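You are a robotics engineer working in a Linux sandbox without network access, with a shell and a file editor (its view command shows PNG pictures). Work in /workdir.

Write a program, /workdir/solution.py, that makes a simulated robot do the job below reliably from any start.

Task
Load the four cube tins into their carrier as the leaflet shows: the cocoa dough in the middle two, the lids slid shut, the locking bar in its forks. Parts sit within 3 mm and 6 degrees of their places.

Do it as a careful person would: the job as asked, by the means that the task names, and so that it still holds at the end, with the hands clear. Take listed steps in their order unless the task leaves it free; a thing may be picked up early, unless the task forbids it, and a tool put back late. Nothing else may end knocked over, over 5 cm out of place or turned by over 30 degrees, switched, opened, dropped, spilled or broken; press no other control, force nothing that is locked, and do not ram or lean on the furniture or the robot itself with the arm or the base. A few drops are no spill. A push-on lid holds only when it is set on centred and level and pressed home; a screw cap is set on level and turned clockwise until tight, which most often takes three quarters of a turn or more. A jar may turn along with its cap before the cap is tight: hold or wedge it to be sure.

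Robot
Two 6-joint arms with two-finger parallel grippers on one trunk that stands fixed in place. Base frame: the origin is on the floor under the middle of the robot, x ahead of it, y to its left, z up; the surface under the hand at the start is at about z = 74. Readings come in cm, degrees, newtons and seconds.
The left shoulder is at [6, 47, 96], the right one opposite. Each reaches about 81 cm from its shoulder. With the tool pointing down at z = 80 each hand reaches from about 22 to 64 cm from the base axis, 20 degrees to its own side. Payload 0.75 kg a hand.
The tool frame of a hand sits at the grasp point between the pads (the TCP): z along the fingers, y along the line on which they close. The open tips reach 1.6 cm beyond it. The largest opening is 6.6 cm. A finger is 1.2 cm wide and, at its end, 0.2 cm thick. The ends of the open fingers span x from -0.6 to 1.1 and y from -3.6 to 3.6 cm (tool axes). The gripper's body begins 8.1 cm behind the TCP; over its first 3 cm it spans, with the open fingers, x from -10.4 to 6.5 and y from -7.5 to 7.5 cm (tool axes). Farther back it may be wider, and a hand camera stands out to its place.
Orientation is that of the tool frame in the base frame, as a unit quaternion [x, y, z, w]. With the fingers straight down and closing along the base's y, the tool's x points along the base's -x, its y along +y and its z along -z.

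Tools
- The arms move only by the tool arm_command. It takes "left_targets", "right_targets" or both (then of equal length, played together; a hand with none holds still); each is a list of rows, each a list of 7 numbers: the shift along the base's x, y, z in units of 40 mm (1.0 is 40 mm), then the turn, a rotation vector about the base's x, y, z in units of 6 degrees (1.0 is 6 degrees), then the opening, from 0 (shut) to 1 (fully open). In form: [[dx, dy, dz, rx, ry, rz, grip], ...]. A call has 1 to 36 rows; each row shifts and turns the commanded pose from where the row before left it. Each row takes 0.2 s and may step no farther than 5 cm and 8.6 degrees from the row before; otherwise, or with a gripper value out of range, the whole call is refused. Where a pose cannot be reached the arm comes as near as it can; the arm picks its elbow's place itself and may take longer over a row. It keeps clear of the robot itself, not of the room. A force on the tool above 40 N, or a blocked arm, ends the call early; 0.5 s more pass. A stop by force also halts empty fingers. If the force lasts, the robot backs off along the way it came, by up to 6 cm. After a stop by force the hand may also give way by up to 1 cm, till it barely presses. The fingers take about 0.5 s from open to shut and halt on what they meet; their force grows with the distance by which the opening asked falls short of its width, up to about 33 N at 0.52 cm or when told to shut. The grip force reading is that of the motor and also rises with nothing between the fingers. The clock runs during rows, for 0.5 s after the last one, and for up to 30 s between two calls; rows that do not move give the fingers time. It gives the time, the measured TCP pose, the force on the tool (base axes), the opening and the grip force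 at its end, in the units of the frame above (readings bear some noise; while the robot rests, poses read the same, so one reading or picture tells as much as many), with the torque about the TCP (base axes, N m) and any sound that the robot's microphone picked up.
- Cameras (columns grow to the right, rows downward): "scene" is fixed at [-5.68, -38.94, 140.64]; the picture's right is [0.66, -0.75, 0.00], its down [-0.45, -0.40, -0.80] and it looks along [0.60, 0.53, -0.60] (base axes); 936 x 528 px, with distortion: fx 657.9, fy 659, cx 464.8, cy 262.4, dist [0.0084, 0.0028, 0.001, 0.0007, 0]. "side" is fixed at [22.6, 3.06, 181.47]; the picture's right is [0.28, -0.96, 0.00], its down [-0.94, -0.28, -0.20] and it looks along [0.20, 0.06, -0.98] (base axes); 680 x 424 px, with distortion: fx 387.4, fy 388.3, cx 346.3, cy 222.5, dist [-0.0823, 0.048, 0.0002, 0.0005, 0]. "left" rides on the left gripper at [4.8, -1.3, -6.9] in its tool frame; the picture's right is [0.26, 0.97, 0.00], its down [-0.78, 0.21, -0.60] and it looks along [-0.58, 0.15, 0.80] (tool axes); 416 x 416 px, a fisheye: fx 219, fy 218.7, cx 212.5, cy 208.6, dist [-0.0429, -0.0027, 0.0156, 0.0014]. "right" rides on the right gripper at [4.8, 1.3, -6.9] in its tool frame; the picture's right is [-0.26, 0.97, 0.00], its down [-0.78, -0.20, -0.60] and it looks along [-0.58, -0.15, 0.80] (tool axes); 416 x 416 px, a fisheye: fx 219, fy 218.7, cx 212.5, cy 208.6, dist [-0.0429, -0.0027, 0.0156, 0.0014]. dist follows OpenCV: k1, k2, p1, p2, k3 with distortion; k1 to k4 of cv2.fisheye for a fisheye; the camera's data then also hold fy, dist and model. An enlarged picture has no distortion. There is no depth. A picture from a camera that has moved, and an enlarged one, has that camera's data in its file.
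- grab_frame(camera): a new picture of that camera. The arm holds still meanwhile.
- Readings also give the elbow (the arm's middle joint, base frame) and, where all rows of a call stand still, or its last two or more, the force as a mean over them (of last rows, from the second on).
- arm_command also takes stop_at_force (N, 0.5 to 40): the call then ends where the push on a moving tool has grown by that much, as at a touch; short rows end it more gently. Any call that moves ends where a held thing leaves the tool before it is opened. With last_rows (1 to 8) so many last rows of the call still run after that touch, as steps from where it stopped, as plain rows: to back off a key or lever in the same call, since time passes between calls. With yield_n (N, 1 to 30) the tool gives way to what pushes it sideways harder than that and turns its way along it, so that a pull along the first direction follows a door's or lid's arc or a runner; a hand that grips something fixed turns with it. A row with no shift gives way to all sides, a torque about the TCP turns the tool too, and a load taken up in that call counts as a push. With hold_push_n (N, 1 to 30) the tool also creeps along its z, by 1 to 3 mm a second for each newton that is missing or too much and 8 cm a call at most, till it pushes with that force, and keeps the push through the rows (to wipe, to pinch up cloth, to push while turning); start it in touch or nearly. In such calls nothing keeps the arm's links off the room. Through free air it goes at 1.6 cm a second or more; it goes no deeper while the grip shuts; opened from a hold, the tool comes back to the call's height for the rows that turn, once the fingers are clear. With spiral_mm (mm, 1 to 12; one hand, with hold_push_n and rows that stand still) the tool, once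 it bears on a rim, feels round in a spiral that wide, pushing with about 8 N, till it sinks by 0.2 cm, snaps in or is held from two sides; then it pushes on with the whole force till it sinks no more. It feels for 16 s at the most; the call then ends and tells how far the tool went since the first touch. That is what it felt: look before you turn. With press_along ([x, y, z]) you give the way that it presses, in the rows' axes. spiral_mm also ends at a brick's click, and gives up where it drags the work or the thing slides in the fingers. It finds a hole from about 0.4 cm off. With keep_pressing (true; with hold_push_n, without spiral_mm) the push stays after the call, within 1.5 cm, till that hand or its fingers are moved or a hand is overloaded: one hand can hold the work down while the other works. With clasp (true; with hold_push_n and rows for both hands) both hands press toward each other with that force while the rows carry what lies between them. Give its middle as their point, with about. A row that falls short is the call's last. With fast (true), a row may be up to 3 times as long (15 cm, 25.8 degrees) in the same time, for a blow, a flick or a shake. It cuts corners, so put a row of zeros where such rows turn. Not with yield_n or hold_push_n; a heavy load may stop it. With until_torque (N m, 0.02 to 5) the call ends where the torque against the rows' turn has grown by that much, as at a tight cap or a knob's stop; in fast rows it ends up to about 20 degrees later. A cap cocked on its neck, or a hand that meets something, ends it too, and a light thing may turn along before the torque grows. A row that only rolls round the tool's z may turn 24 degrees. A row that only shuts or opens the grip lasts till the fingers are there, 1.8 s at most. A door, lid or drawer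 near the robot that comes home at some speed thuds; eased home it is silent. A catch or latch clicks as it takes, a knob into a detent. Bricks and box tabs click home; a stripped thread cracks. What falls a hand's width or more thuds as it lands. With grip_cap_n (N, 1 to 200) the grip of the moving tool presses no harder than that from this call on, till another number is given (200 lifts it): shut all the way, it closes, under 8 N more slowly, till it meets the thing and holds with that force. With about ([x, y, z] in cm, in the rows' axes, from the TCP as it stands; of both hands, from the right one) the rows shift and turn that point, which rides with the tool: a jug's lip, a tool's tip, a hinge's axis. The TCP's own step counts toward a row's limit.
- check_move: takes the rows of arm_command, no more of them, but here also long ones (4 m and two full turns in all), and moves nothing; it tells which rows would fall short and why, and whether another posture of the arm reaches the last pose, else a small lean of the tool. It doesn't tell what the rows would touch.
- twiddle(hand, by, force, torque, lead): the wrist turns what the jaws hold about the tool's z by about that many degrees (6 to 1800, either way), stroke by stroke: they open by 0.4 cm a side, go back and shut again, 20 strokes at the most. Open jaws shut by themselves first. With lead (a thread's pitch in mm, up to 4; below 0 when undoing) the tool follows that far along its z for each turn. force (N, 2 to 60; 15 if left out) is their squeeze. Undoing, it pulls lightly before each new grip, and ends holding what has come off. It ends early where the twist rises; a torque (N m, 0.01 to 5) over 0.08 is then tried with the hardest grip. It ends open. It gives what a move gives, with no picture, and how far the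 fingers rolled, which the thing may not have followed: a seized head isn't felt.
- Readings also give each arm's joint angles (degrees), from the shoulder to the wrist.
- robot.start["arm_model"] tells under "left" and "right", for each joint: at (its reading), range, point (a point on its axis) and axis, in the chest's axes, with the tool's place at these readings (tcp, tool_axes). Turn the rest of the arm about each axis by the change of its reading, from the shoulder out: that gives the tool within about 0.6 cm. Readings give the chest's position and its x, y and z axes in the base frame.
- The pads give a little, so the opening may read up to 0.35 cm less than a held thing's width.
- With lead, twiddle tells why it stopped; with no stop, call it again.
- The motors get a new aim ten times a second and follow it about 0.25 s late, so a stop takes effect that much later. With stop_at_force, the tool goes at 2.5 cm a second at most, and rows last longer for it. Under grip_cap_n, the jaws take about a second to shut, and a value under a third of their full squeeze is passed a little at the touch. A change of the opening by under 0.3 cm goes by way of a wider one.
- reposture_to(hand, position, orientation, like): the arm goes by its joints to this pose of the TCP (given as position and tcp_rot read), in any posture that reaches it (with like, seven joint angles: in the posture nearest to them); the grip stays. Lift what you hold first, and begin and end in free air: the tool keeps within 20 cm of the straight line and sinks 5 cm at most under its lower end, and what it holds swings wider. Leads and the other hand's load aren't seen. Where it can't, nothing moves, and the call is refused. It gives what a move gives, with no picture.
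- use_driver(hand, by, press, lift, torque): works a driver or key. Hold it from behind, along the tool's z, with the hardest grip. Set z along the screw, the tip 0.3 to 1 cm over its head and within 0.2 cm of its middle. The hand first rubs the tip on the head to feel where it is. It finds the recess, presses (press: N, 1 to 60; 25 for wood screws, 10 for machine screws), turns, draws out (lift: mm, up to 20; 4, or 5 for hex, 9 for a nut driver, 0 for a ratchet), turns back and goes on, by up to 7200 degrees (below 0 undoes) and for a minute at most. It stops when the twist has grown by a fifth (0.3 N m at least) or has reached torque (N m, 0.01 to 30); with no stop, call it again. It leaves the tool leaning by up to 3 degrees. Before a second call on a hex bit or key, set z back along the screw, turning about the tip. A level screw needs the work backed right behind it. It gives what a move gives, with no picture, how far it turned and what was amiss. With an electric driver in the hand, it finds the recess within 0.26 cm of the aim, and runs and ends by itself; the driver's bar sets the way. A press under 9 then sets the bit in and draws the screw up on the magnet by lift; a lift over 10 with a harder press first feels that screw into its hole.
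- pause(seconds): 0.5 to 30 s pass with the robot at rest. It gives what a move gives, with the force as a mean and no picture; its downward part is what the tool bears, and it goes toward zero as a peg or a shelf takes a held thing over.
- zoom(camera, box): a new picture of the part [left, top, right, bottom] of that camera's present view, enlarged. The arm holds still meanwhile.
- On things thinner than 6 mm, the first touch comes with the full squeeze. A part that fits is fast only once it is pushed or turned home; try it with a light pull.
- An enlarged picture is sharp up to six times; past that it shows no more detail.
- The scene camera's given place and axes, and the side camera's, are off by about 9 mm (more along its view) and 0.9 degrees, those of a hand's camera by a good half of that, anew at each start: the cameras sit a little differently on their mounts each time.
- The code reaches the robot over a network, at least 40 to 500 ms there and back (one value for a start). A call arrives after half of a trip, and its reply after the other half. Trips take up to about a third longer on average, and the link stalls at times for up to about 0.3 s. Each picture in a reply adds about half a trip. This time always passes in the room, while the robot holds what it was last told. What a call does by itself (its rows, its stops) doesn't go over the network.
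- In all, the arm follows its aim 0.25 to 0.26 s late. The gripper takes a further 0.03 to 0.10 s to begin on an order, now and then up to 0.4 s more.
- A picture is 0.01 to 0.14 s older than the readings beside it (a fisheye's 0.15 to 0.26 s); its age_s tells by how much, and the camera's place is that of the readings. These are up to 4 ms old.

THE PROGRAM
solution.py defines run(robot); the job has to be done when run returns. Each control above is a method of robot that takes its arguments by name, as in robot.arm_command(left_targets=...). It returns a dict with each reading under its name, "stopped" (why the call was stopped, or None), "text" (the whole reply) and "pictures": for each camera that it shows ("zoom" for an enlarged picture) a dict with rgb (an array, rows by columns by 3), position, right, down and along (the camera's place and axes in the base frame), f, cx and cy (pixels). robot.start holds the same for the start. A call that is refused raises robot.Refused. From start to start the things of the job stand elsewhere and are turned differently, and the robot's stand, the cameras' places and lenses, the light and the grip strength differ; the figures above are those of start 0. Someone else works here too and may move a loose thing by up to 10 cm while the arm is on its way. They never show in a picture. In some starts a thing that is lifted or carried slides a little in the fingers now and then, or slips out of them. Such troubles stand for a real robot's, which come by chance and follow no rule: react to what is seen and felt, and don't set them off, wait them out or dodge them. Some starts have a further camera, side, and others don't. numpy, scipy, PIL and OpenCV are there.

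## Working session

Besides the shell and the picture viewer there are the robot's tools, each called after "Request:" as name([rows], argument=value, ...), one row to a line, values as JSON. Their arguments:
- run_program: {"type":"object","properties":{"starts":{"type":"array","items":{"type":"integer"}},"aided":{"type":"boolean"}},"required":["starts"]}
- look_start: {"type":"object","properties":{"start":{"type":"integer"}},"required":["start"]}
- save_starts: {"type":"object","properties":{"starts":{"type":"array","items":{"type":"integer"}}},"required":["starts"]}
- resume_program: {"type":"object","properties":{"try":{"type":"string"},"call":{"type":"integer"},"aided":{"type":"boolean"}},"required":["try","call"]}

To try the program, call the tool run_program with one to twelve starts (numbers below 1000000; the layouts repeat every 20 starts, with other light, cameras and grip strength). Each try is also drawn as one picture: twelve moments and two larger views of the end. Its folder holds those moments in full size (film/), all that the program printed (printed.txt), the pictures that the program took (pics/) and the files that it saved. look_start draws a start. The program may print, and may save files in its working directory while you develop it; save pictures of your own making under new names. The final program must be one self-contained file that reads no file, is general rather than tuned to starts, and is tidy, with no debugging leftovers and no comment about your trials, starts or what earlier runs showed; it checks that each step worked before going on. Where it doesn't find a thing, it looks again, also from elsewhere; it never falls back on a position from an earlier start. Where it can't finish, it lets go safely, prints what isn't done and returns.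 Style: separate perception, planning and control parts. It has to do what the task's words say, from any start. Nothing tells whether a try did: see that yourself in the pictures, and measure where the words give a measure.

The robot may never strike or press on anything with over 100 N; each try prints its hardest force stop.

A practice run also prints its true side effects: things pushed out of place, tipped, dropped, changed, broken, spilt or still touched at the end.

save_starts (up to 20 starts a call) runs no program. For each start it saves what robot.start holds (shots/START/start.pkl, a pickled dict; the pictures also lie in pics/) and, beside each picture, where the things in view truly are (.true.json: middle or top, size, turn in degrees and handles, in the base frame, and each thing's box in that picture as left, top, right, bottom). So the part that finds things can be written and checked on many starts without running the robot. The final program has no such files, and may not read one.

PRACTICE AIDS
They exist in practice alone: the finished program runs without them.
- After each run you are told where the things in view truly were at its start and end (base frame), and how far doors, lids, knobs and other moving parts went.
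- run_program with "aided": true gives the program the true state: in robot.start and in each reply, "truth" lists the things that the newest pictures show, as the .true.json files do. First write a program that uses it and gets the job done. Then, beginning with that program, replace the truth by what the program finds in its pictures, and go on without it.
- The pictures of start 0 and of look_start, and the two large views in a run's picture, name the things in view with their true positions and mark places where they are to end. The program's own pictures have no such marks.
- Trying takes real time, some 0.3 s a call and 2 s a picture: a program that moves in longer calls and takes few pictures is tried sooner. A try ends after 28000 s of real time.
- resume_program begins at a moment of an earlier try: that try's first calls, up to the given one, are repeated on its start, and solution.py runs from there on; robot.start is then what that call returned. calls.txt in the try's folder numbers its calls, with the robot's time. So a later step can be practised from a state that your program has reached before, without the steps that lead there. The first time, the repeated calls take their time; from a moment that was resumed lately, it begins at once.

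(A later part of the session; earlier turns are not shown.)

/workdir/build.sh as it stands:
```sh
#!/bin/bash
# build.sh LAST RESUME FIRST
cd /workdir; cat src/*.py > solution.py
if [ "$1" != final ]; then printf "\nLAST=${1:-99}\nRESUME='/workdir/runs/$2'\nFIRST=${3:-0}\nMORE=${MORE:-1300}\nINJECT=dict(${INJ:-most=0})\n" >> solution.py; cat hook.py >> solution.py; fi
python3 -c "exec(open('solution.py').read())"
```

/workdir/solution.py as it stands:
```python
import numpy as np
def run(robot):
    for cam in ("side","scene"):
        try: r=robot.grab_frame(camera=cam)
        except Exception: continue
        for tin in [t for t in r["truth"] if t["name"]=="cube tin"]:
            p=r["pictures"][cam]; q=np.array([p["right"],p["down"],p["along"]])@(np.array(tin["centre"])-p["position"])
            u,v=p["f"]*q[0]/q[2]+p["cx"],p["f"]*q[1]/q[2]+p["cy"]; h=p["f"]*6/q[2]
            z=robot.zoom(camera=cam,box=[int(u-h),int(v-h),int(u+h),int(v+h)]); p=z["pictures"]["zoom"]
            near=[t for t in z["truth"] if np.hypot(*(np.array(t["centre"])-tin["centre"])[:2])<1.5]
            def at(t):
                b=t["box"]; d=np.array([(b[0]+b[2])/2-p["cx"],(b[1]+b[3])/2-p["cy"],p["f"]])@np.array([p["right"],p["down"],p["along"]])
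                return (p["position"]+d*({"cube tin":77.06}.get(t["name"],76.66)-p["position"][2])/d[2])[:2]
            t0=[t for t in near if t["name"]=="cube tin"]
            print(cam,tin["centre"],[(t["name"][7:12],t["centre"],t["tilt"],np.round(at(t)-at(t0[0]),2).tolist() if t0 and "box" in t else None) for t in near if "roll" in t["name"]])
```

Request:
resume_program(try="064_start5213", call=685, aided=true)

```text
start 5213: the program ran to its end; ended at 1366 s after 10 calls; force stops 0; side effects: none; picture: runs/066_start5213/film.png
truly, at the start (base frame, cm): tin carrier middle [62.0, 17.1, 77.2], turned -88.0 degrees; cube tin middle [44.6, 38.0, 76.7], turned -63.0 degrees; frozen plain dough roll middle [44.1, 26.2, 76.4], turned -97.0 degrees; sliding lid middle [39.5, -5.9, 75.4], turned -103.0 degrees; cube tin middle [45.6, 48.3, 76.7], turned -74.0 degrees; frozen cocoa dough roll middle [42.4, 12.3, 76.4], turned -27.0 degrees; sliding lid middle [40.4, -15.0, 75.4], turned -92.0 degrees; cube tin middle [64.5, 40.5, 76.7], turned -79.0 degrees; frozen cocoa dough roll middle [41.5, 5.3, 76.4], turned 43.0 degrees; sliding lid middle [51.4, -5.7, 75.4], turned -84.0 degrees; cube tin middle [57.0, 51.4, 76.7], turned -114.0 degrees; frozen plain dough roll middle [43.3, 19.2, 76.4], turned 113.0 degrees; sliding lid middle [66.8, -10.0, 75.4], turned -67.0 degrees; locking bar middle [70.1, 17.5, 74.8], turned -87.0 degrees; dough tray middle [42.8, 15.8, 74.4], turned -97.0 degrees; valve cage middle [46.5, -28.5, 75.5], turned -90.0 degrees
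truly, at the end (base frame, cm): tin carrier middle [59.8, 18.1, 77.2], turned -97.0 degrees; cube tin middle [59.0, 6.6, 77.1], turned -97.0 degrees; frozen plain dough roll middle [59.0, 6.7, 76.7], turned -105.0 degrees; sliding lid middle [58.9, 6.6, 80.5], turned -97.0 degrees; cube tin middle [59.9, 14.2, 77.1], turned -97.0 degrees; frozen cocoa dough roll middle [59.9, 14.2, 76.7], turned -60.0 degrees; sliding lid middle [60.7, 21.8, 80.5], turned -96.0 degrees; cube tin middle [61.7, 29.3, 77.1], turned -97.0 degrees; frozen cocoa dough roll middle [60.8, 21.7, 76.7], turned 12.0 degrees; sliding lid middle [59.7, 14.2, 80.5], turned -96.0 degrees; cube tin middle [60.9, 21.7, 77.1], turned -97.0 degrees; frozen plain dough roll middle [61.5, 29.3, 76.7], turned 81.0 degrees; sliding lid middle [61.6, 29.3, 80.5], turned -97.0 degrees; locking bar middle [56.7, 18.5, 79.2], turned -97.0 degrees; valve cage middle [46.5, -28.5, 75.5], turned -90.0 degrees; filling spout middle [45.9, -40.7, 76.7], turned -90.0 degrees
side [59.0, 6.6, 77.1] [('plain', [59.0, 6.7, 76.7], 0, None)]
side [59.9, 14.2, 77.1] [('cocoa', [59.9, 14.2, 76.7], 0, None)]
side [61.7, 29.3, 77.1] [('plain', [61.5, 29.3, 76.7], 0, None)]
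side [60.9, 21.7, 77.1] [('cocoa', [60.8, 21.7, 76.7], 0, None)]
scene [59.0, 6.6, 77.1] [('plain', [59.0, 6.7, 76.7], 0, None)]
scene [59.9, 14.2, 77.1] [('cocoa', [59.9, 14.2, 76.7], 0, None)]
scene [61.7, 29.3, 77.1] [('plain', [61.5, 29.3, 76.7], 0, None)]
scene [60.9, 21.7, 77.1] [('cocoa', [60.8, 21.7, 76.7], 0, None)]
```

Request:
resume_program(try="064_start5202", call=828, aided=true)

```text
start 5202: the program ran to its end; ended at 1442 s after 10 calls; force stops 0; side effects: none; picture: runs/067_start5202/film.png
truly, at the start (base frame, cm): tin carrier middle [57.6, 17.1, 77.2], turned -98.0 degrees; cube tin middle [43.0, 39.6, 76.7], turned -119.0 degrees; frozen plain dough roll middle [44.8, 29.1, 76.4], turned -97.0 degrees; sliding lid middle [42.1, -1.3, 75.4], turned -93.0 degrees; cube tin middle [39.8, 50.1, 76.7], turned -54.0 degrees; frozen cocoa dough roll middle [43.1, 15.2, 76.4], turned -27.0 degrees; sliding lid middle [38.9, -16.7, 75.4], turned -88.0 degrees; cube tin middle [65.0, 45.0, 76.7], turned -110.0 degrees; frozen cocoa dough roll middle [42.2, 8.3, 76.4], turned 43.0 degrees; sliding lid middle [54.0, -6.7, 75.4], turned -98.0 degrees; cube tin middle [56.2, 44.0, 76.7], turned -88.0 degrees; frozen plain dough roll middle [43.9, 22.1, 76.4], turned 113.0 degrees; sliding lid middle [65.7, -14.7, 75.4], turned -112.0 degrees; locking bar middle [71.0, 22.9, 74.8], turned -95.0 degrees; dough tray middle [43.5, 18.7, 74.4], turned -97.0 degrees; valve cage middle [46.5, -28.5, 75.5], turned -90.0 degrees
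truly, at the end (base frame, cm): tin carrier middle [57.8, 17.0, 77.2], turned -97.0 degrees; cube tin middle [58.0, 13.1, 77.1], turned -97.0 degrees; frozen plain dough roll middle [57.0, 5.5, 76.7], turned -106.0 degrees; sliding lid middle [56.9, 5.5, 80.5], turned -97.0 degrees; cube tin middle [57.0, 5.5, 77.1], turned -97.0 degrees; frozen cocoa dough roll middle [57.9, 13.2, 76.7], turned -60.0 degrees; sliding lid middle [57.9, 13.0, 80.5], turned -97.0 degrees; cube tin middle [59.8, 28.1, 77.1], turned -97.0 degrees; frozen cocoa dough roll middle [58.9, 20.8, 76.7], turned 10.0 degrees; sliding lid middle [58.7, 20.7, 80.5], turned -99.0 degrees; cube tin middle [58.9, 20.7, 77.1], turned -98.0 degrees; frozen plain dough roll middle [59.7, 28.2, 76.7], turned 81.0 degrees; sliding lid middle [59.7, 28.1, 80.5], turned -97.0 degrees; locking bar middle [54.7, 17.4, 79.2], turned -97.0 degrees; valve cage middle [46.5, -28.5, 75.5], turned -90.0 degrees; filling spout middle [45.9, -40.7, 76.7], turned -90.0 degrees
side [58.0, 13.1, 77.1] [('cocoa', [57.9, 13.2, 76.7], 0, None)]
side [57.0, 5.5, 77.1] [('plain', [57.0, 5.5, 76.7], 0, None)]
side [59.8, 28.1, 77.1] [('plain', [59.7, 28.2, 76.7], 0, None)]
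side [58.9, 20.7, 77.1] [('cocoa', [58.9, 20.8, 76.7], 0, None)]
scene [58.0, 13.1, 77.1] [('cocoa', [57.9, 13.2, 76.7], 0, None)]
scene [57.0, 5.5, 77.1] [('plain', [57.0, 5.5, 76.7], 0, None)]
scene [59.8, 28.1, 77.1] [('plain', [59.7, 28.2, 76.7], 0, None)]
scene [58.9, 20.7, 77.1] [('cocoa', [58.9, 20.8, 76.7], 0, None)]
```

Request:
resume_program(try="064_start5204", call=839, aided=true)

```text
start 5204: the program ran to its end; ended at 1723 s after 10 calls; force stops 0; side effects: none; picture: runs/068_start5204/film.png
truly, at the start (base frame, cm): tin carrier middle [62.6, 16.8, 77.2], turned -89.0 degrees; cube tin middle [41.7, 39.1, 76.7], turned -106.0 degrees; frozen plain dough roll middle [49.0, 27.9, 76.4], turned -110.0 degrees; sliding lid middle [45.8, -5.2, 75.4], turned -119.0 degrees; cube tin middle [40.5, 50.9, 76.7], turned -123.0 degrees; frozen cocoa dough roll middle [44.3, 14.7, 76.4], turned -40.0 degrees; sliding lid middle [46.4, -16.0, 75.4], turned -68.0 degrees; cube tin middle [50.6, 39.2, 76.7], turned -88.0 degrees; frozen cocoa dough roll middle [41.9, 8.1, 76.4], turned 30.0 degrees; sliding lid middle [58.0, -5.7, 75.4], turned -94.0 degrees; cube tin middle [64.7, 48.3, 76.7], turned -54.0 degrees; frozen plain dough roll middle [46.6, 21.3, 76.4], turned 100.0 degrees; sliding lid middle [62.8, -16.8, 75.4], turned -113.0 degrees; locking bar middle [69.8, 24.3, 74.8], turned -88.0 degrees; dough tray middle [45.4, 18.0, 74.4], turned -110.0 degrees; valve cage middle [46.5, -28.5, 75.5], turned -90.0 degrees
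truly, at the end (base frame, cm): tin carrier middle [60.3, 17.8, 77.2], turned -97.0 degrees; cube tin middle [60.4, 13.9, 77.1], turned -97.0 degrees; frozen plain dough roll middle [59.6, 6.4, 76.7], turned 56.0 degrees; sliding lid middle [59.4, 6.3, 80.5], turned -97.0 degrees; cube tin middle [59.5, 6.3, 77.1], turned -97.0 degrees; frozen cocoa dough roll middle [60.3, 13.9, 76.7], turned -72.0 degrees; sliding lid middle [61.2, 21.4, 80.5], turned -95.0 degrees; cube tin middle [61.3, 21.4, 77.1], turned -97.0 degrees; frozen cocoa dough roll middle [61.4, 21.3, 76.7], turned -2.0 degrees; sliding lid middle [60.3, 13.8, 80.5], turned -97.0 degrees; cube tin middle [62.2, 29.0, 77.1], turned -97.0 degrees; frozen plain dough roll middle [62.1, 29.1, 76.7], turned 69.0 degrees; sliding lid middle [62.1, 28.9, 80.5], turned -97.0 degrees; locking bar middle [57.1, 18.2, 79.2], turned -97.0 degrees; valve cage middle [46.5, -28.5, 75.5], turned -90.0 degrees; filling spout middle [45.9, -40.7, 76.7], turned -90.0 degrees
side [60.4, 13.9, 77.1] [('cocoa', [60.3, 13.9, 76.7], 0, None)]
side [59.5, 6.3, 77.1] [('plain', [59.6, 6.4, 76.7], 0, None)]
side [61.3, 21.4, 77.1] [('cocoa', [61.4, 21.3, 76.7], 0, None)]
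side [62.2, 29.0, 77.1] [('plain', [62.1, 29.1, 76.7], 0, None)]
scene [60.4, 13.9, 77.1] [('cocoa', [60.3, 13.9, 76.7], 0, None)]
scene [59.5, 6.3, 77.1] [('plain', [59.6, 6.4, 76.7], 0, None)]
scene [61.3, 21.4, 77.1] [('cocoa', [61.4, 21.3, 76.7], 0, None)]
scene [62.2, 29.0, 77.1] [('plain', [62.1, 29.1, 76.7], 0, None)]
```

```bash
cd /workdir && ./build.sh final && cmp solution.py runs/064_start5200/solution.py && echo restored && grep -h "" runs/064_*/printed.txt | sort | uniq -c
```

```text
restored
     12 Done: the tins are filled, shut and locked in their carrier.
      1 Setback: stopped in row 11 (left hand): the held thing left the tool; the commanded pose is now the measured one.
      1 Setback: stopped in row 23 (left hand): the held thing left the tool; the commanded pose is now the measured one.
      1 Setback: the bar does not go into its forks.
      1 Setback: the lid slipped out of the fingers.
      1 Setback: the plain roll slipped out of the fingers.
      5 Setback: the tin is not where it was.
```

```bash
cd /workdir && grep -n "Setback" runs/064_*/printed.txt; cat t82.py; for d in $(grep -l "held thing left" runs/064_*/printed.txt); do dd=$(dirname $d); echo $dd; ls $dd $dd/film; ls $dd/pics | wc -l; grep -n -i "left the\|stop" $dd/calls.txt | head; done
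```

```text
runs/064_start5202/printed.txt:1:Setback: the bar does not go into its forks.
runs/064_start5203/printed.txt:1:Setback: the tin is not where it was.
runs/064_start5203/printed.txt:2:Setback: stopped in row 11 (left hand): the held thing left the tool; the commanded pose is now the measured one.
runs/064_start5203/printed.txt:3:Setback: the lid slipped out of the fingers.
runs/064_start5204/printed.txt:1:Setback: the tin is not where it was.
runs/064_start5204/printed.txt:2:Setback: stopped in row 23 (left hand): the held thing left the tool; the commanded pose is now the measured one.
runs/064_start5204/printed.txt:3:Setback: the plain roll slipped out of the fingers.
runs/064_start5207/printed.txt:1:Setback: the tin is not where it was.
runs/064_start5209/printed.txt:1:Setback: the tin is not where it was.
runs/064_start5213/printed.txt:1:Setback: the tin is not where it was.
import sys,glob,cv2,numpy as np,os
r=sys.argv[1]; ims=[]
SC=float(os.environ.get('SC',1)); C=int(os.environ.get('C',4))
for n in sys.argv[2:]:
    f=[f for f in glob.glob(f'runs/{r}/pics/*.png') if int(os.path.basename(f).split('_')[0])==int(n)]
    if not f: continue
    im=cv2.imread(f[0]); im=(255*(im/255)**.75).astype(np.uint8)[:330]; im=cv2.resize(im,None,fx=SC,fy=SC); cv2.putText(im,os.path.basename(f[0])[:-4],(3,16),0,.55,(255,0,255),2); ims.append(im)
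while len(ims)%C: ims.append(ims[0]*0)
cv2.imwrite('pics/a.png',np.vstack([np.hstack(ims[i:i+C]) for i in range(0,len(ims),C)]))
runs/064_start5203
runs/064_start5203:
calls.txt
film
film.png
pics
printed.txt
solution.py

runs/064_start5203/film:
00_0s.png
01_32s.png
02_100s.png
03_130s.png
04_227s.png
05_309s.png
06_440s.png
07_550s.png
08_756s.png
09_936s.png
10_1227s.png
11_1353s.png
492
runs/064_start5204
runs/064_start5204:
calls.txt
film
film.png
pics
printed.txt
solution.py

runs/064_start5204/film:
00_0s.png
01_47s.png
02_109s.png
03_202s.png
04_286s.png
05_417s.png
06_596s.png
07_822s.png
08_1066s.png
09_1312s.png
10_1532s.png
11_1719s.png
544
```

```bash
cd /workdir && grep -n "slipped out" -B14 -A6 solution.py | head -120; grep -n "def start_afresh" -A22 solution.py; grep -n "def withdraw" -A30 solution.py
```

```text
1660-
1661-    def look(self, other=None):
1662-        """Take a picture, and make sure of the load in it. The other hand may be in view."""
1663-        view = View(self.robot.grab_frame(camera=self.side)["pictures"][self.side])
1664-        if self.mount_support < 0.8 and self.width > FULL_WIDTH - 0.2:
1665-            self.place_camera(view)
1666-        sight = Sight(view, self)
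1667-        if other:
1668-            sight.screens += [(shape, inverse(sight.camera()) @ other.tool @ frame) for shape, frame in other.fingers()]
1669-        if self.load:
1670-            self.load.put(self.tool @ self.hold)
1671-            self.hold, support, slid = sight.grasped(self.load.kind, self.steady_hold, self.world.around(self.load))
1672-            if self.width < 0.6 * self.held_width or support < 0.3:
1673-                part, self.load = self.load, None
1674:                raise Setback(f"the {part.kind.name} slipped out of the fingers")
1675-            if slid:
1676-                self.steady_hold = self.hold
1677-            sight.screens.append((self.load.kind.shape, inverse(self.mount) @ self.hold))
1678-        return sight
1679-
1680-    def track(self, part):
1964:    def start_afresh(self):
1965-        self.right.withdraw()
1966-        self.left.withdraw()
1967-        self.survey()
1968-        if self.world.missing():
1969-            self.survey()
1970-        self.surveyed = True
1971-
1972-    def next_seat(self):
1973-        """The kind of part that goes in next, what it goes onto, and where on that."""
1974-        done = len(self.world.loaded)
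1975-        kind = ORDER[done]
1976-        if kind in (TIN, BAR):
1977-            return kind, self.world.carrier, POCKETS[done] if kind is TIN else BAR_SEAT
1978-        return kind, self.world.loaded[done % 4], LID_SHUT if kind is LID else ROLL_SEAT
1979-
1980-    def seat(self, gap, away=(0, 0, 4.0)):
1981-        self.world.fit_in(self.left.load, *self.next_seat()[1:])
1982-        self.left.let_go(gap, away)
1983-
1984-    def load_tin(self, tin, grasp):
1985-        hand, (_, carrier, pocket) = self.left, self.next_seat()
1986-        hand.pick(tin, grasp)
1894:    def withdraw(self):
1895-        """Put back what the hand holds, and bring it clear."""
1896-        self.settle()
1897-        if self.load:
1898-            self.look()
1899-        elif self.opening < self.width - 0.1:
1900-            self.grip(self.width + (2.0 if self.way_out else 0.8))
1901-        while self.way_out:
1902-            self.move(self.way_out.pop(), pace=0.4, learn=0)
1903-        if self.load:
1904-            self.set_down(choose_parking(self, self.world))
1905-        self.move(raised(self.tool, max(0, TABLE_Z + 14 - self.tool[2, 3])), pace=1.5)
1906-        self.travel(REST[self.side])
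1907-        self.grip(FULL_WIDTH)
1908-
1909-
1910-# ============================================================================
1911-# The job
1912-# ============================================================================
1913-
1914-LOOKOUTS = {"left": [([39, 44, 97], 0, 5), ([56, 44, 97], 0, 10), ([58, 27, 94], -12, 18), ([56, 10, 94], -12, 27),
1915-                     ([39, 16, 97], -12, 8)],
1916-            "right": [([55, -9, 96], 20, 20), ([39, -9, 97], 15, 8)]}
1917-HANDOVER = pose([46, 1, TABLE_Z + 16], rot_z(85) @ rot_x(15) @ rot_y(135))
1918-ORDER = (TIN,) * 4 + ROLLS + (LID,) * 4 + (BAR,)
1919-PATIENCE = 40  # steps and setbacks in a row that bring no further part in
1920-TROUBLES = (Setback, ValueError, IndexError)  # a fit to a picture that shows too little can fail outright
1921-
1922-
1923-class Job:
1924-    def __init__(self, robot):
```

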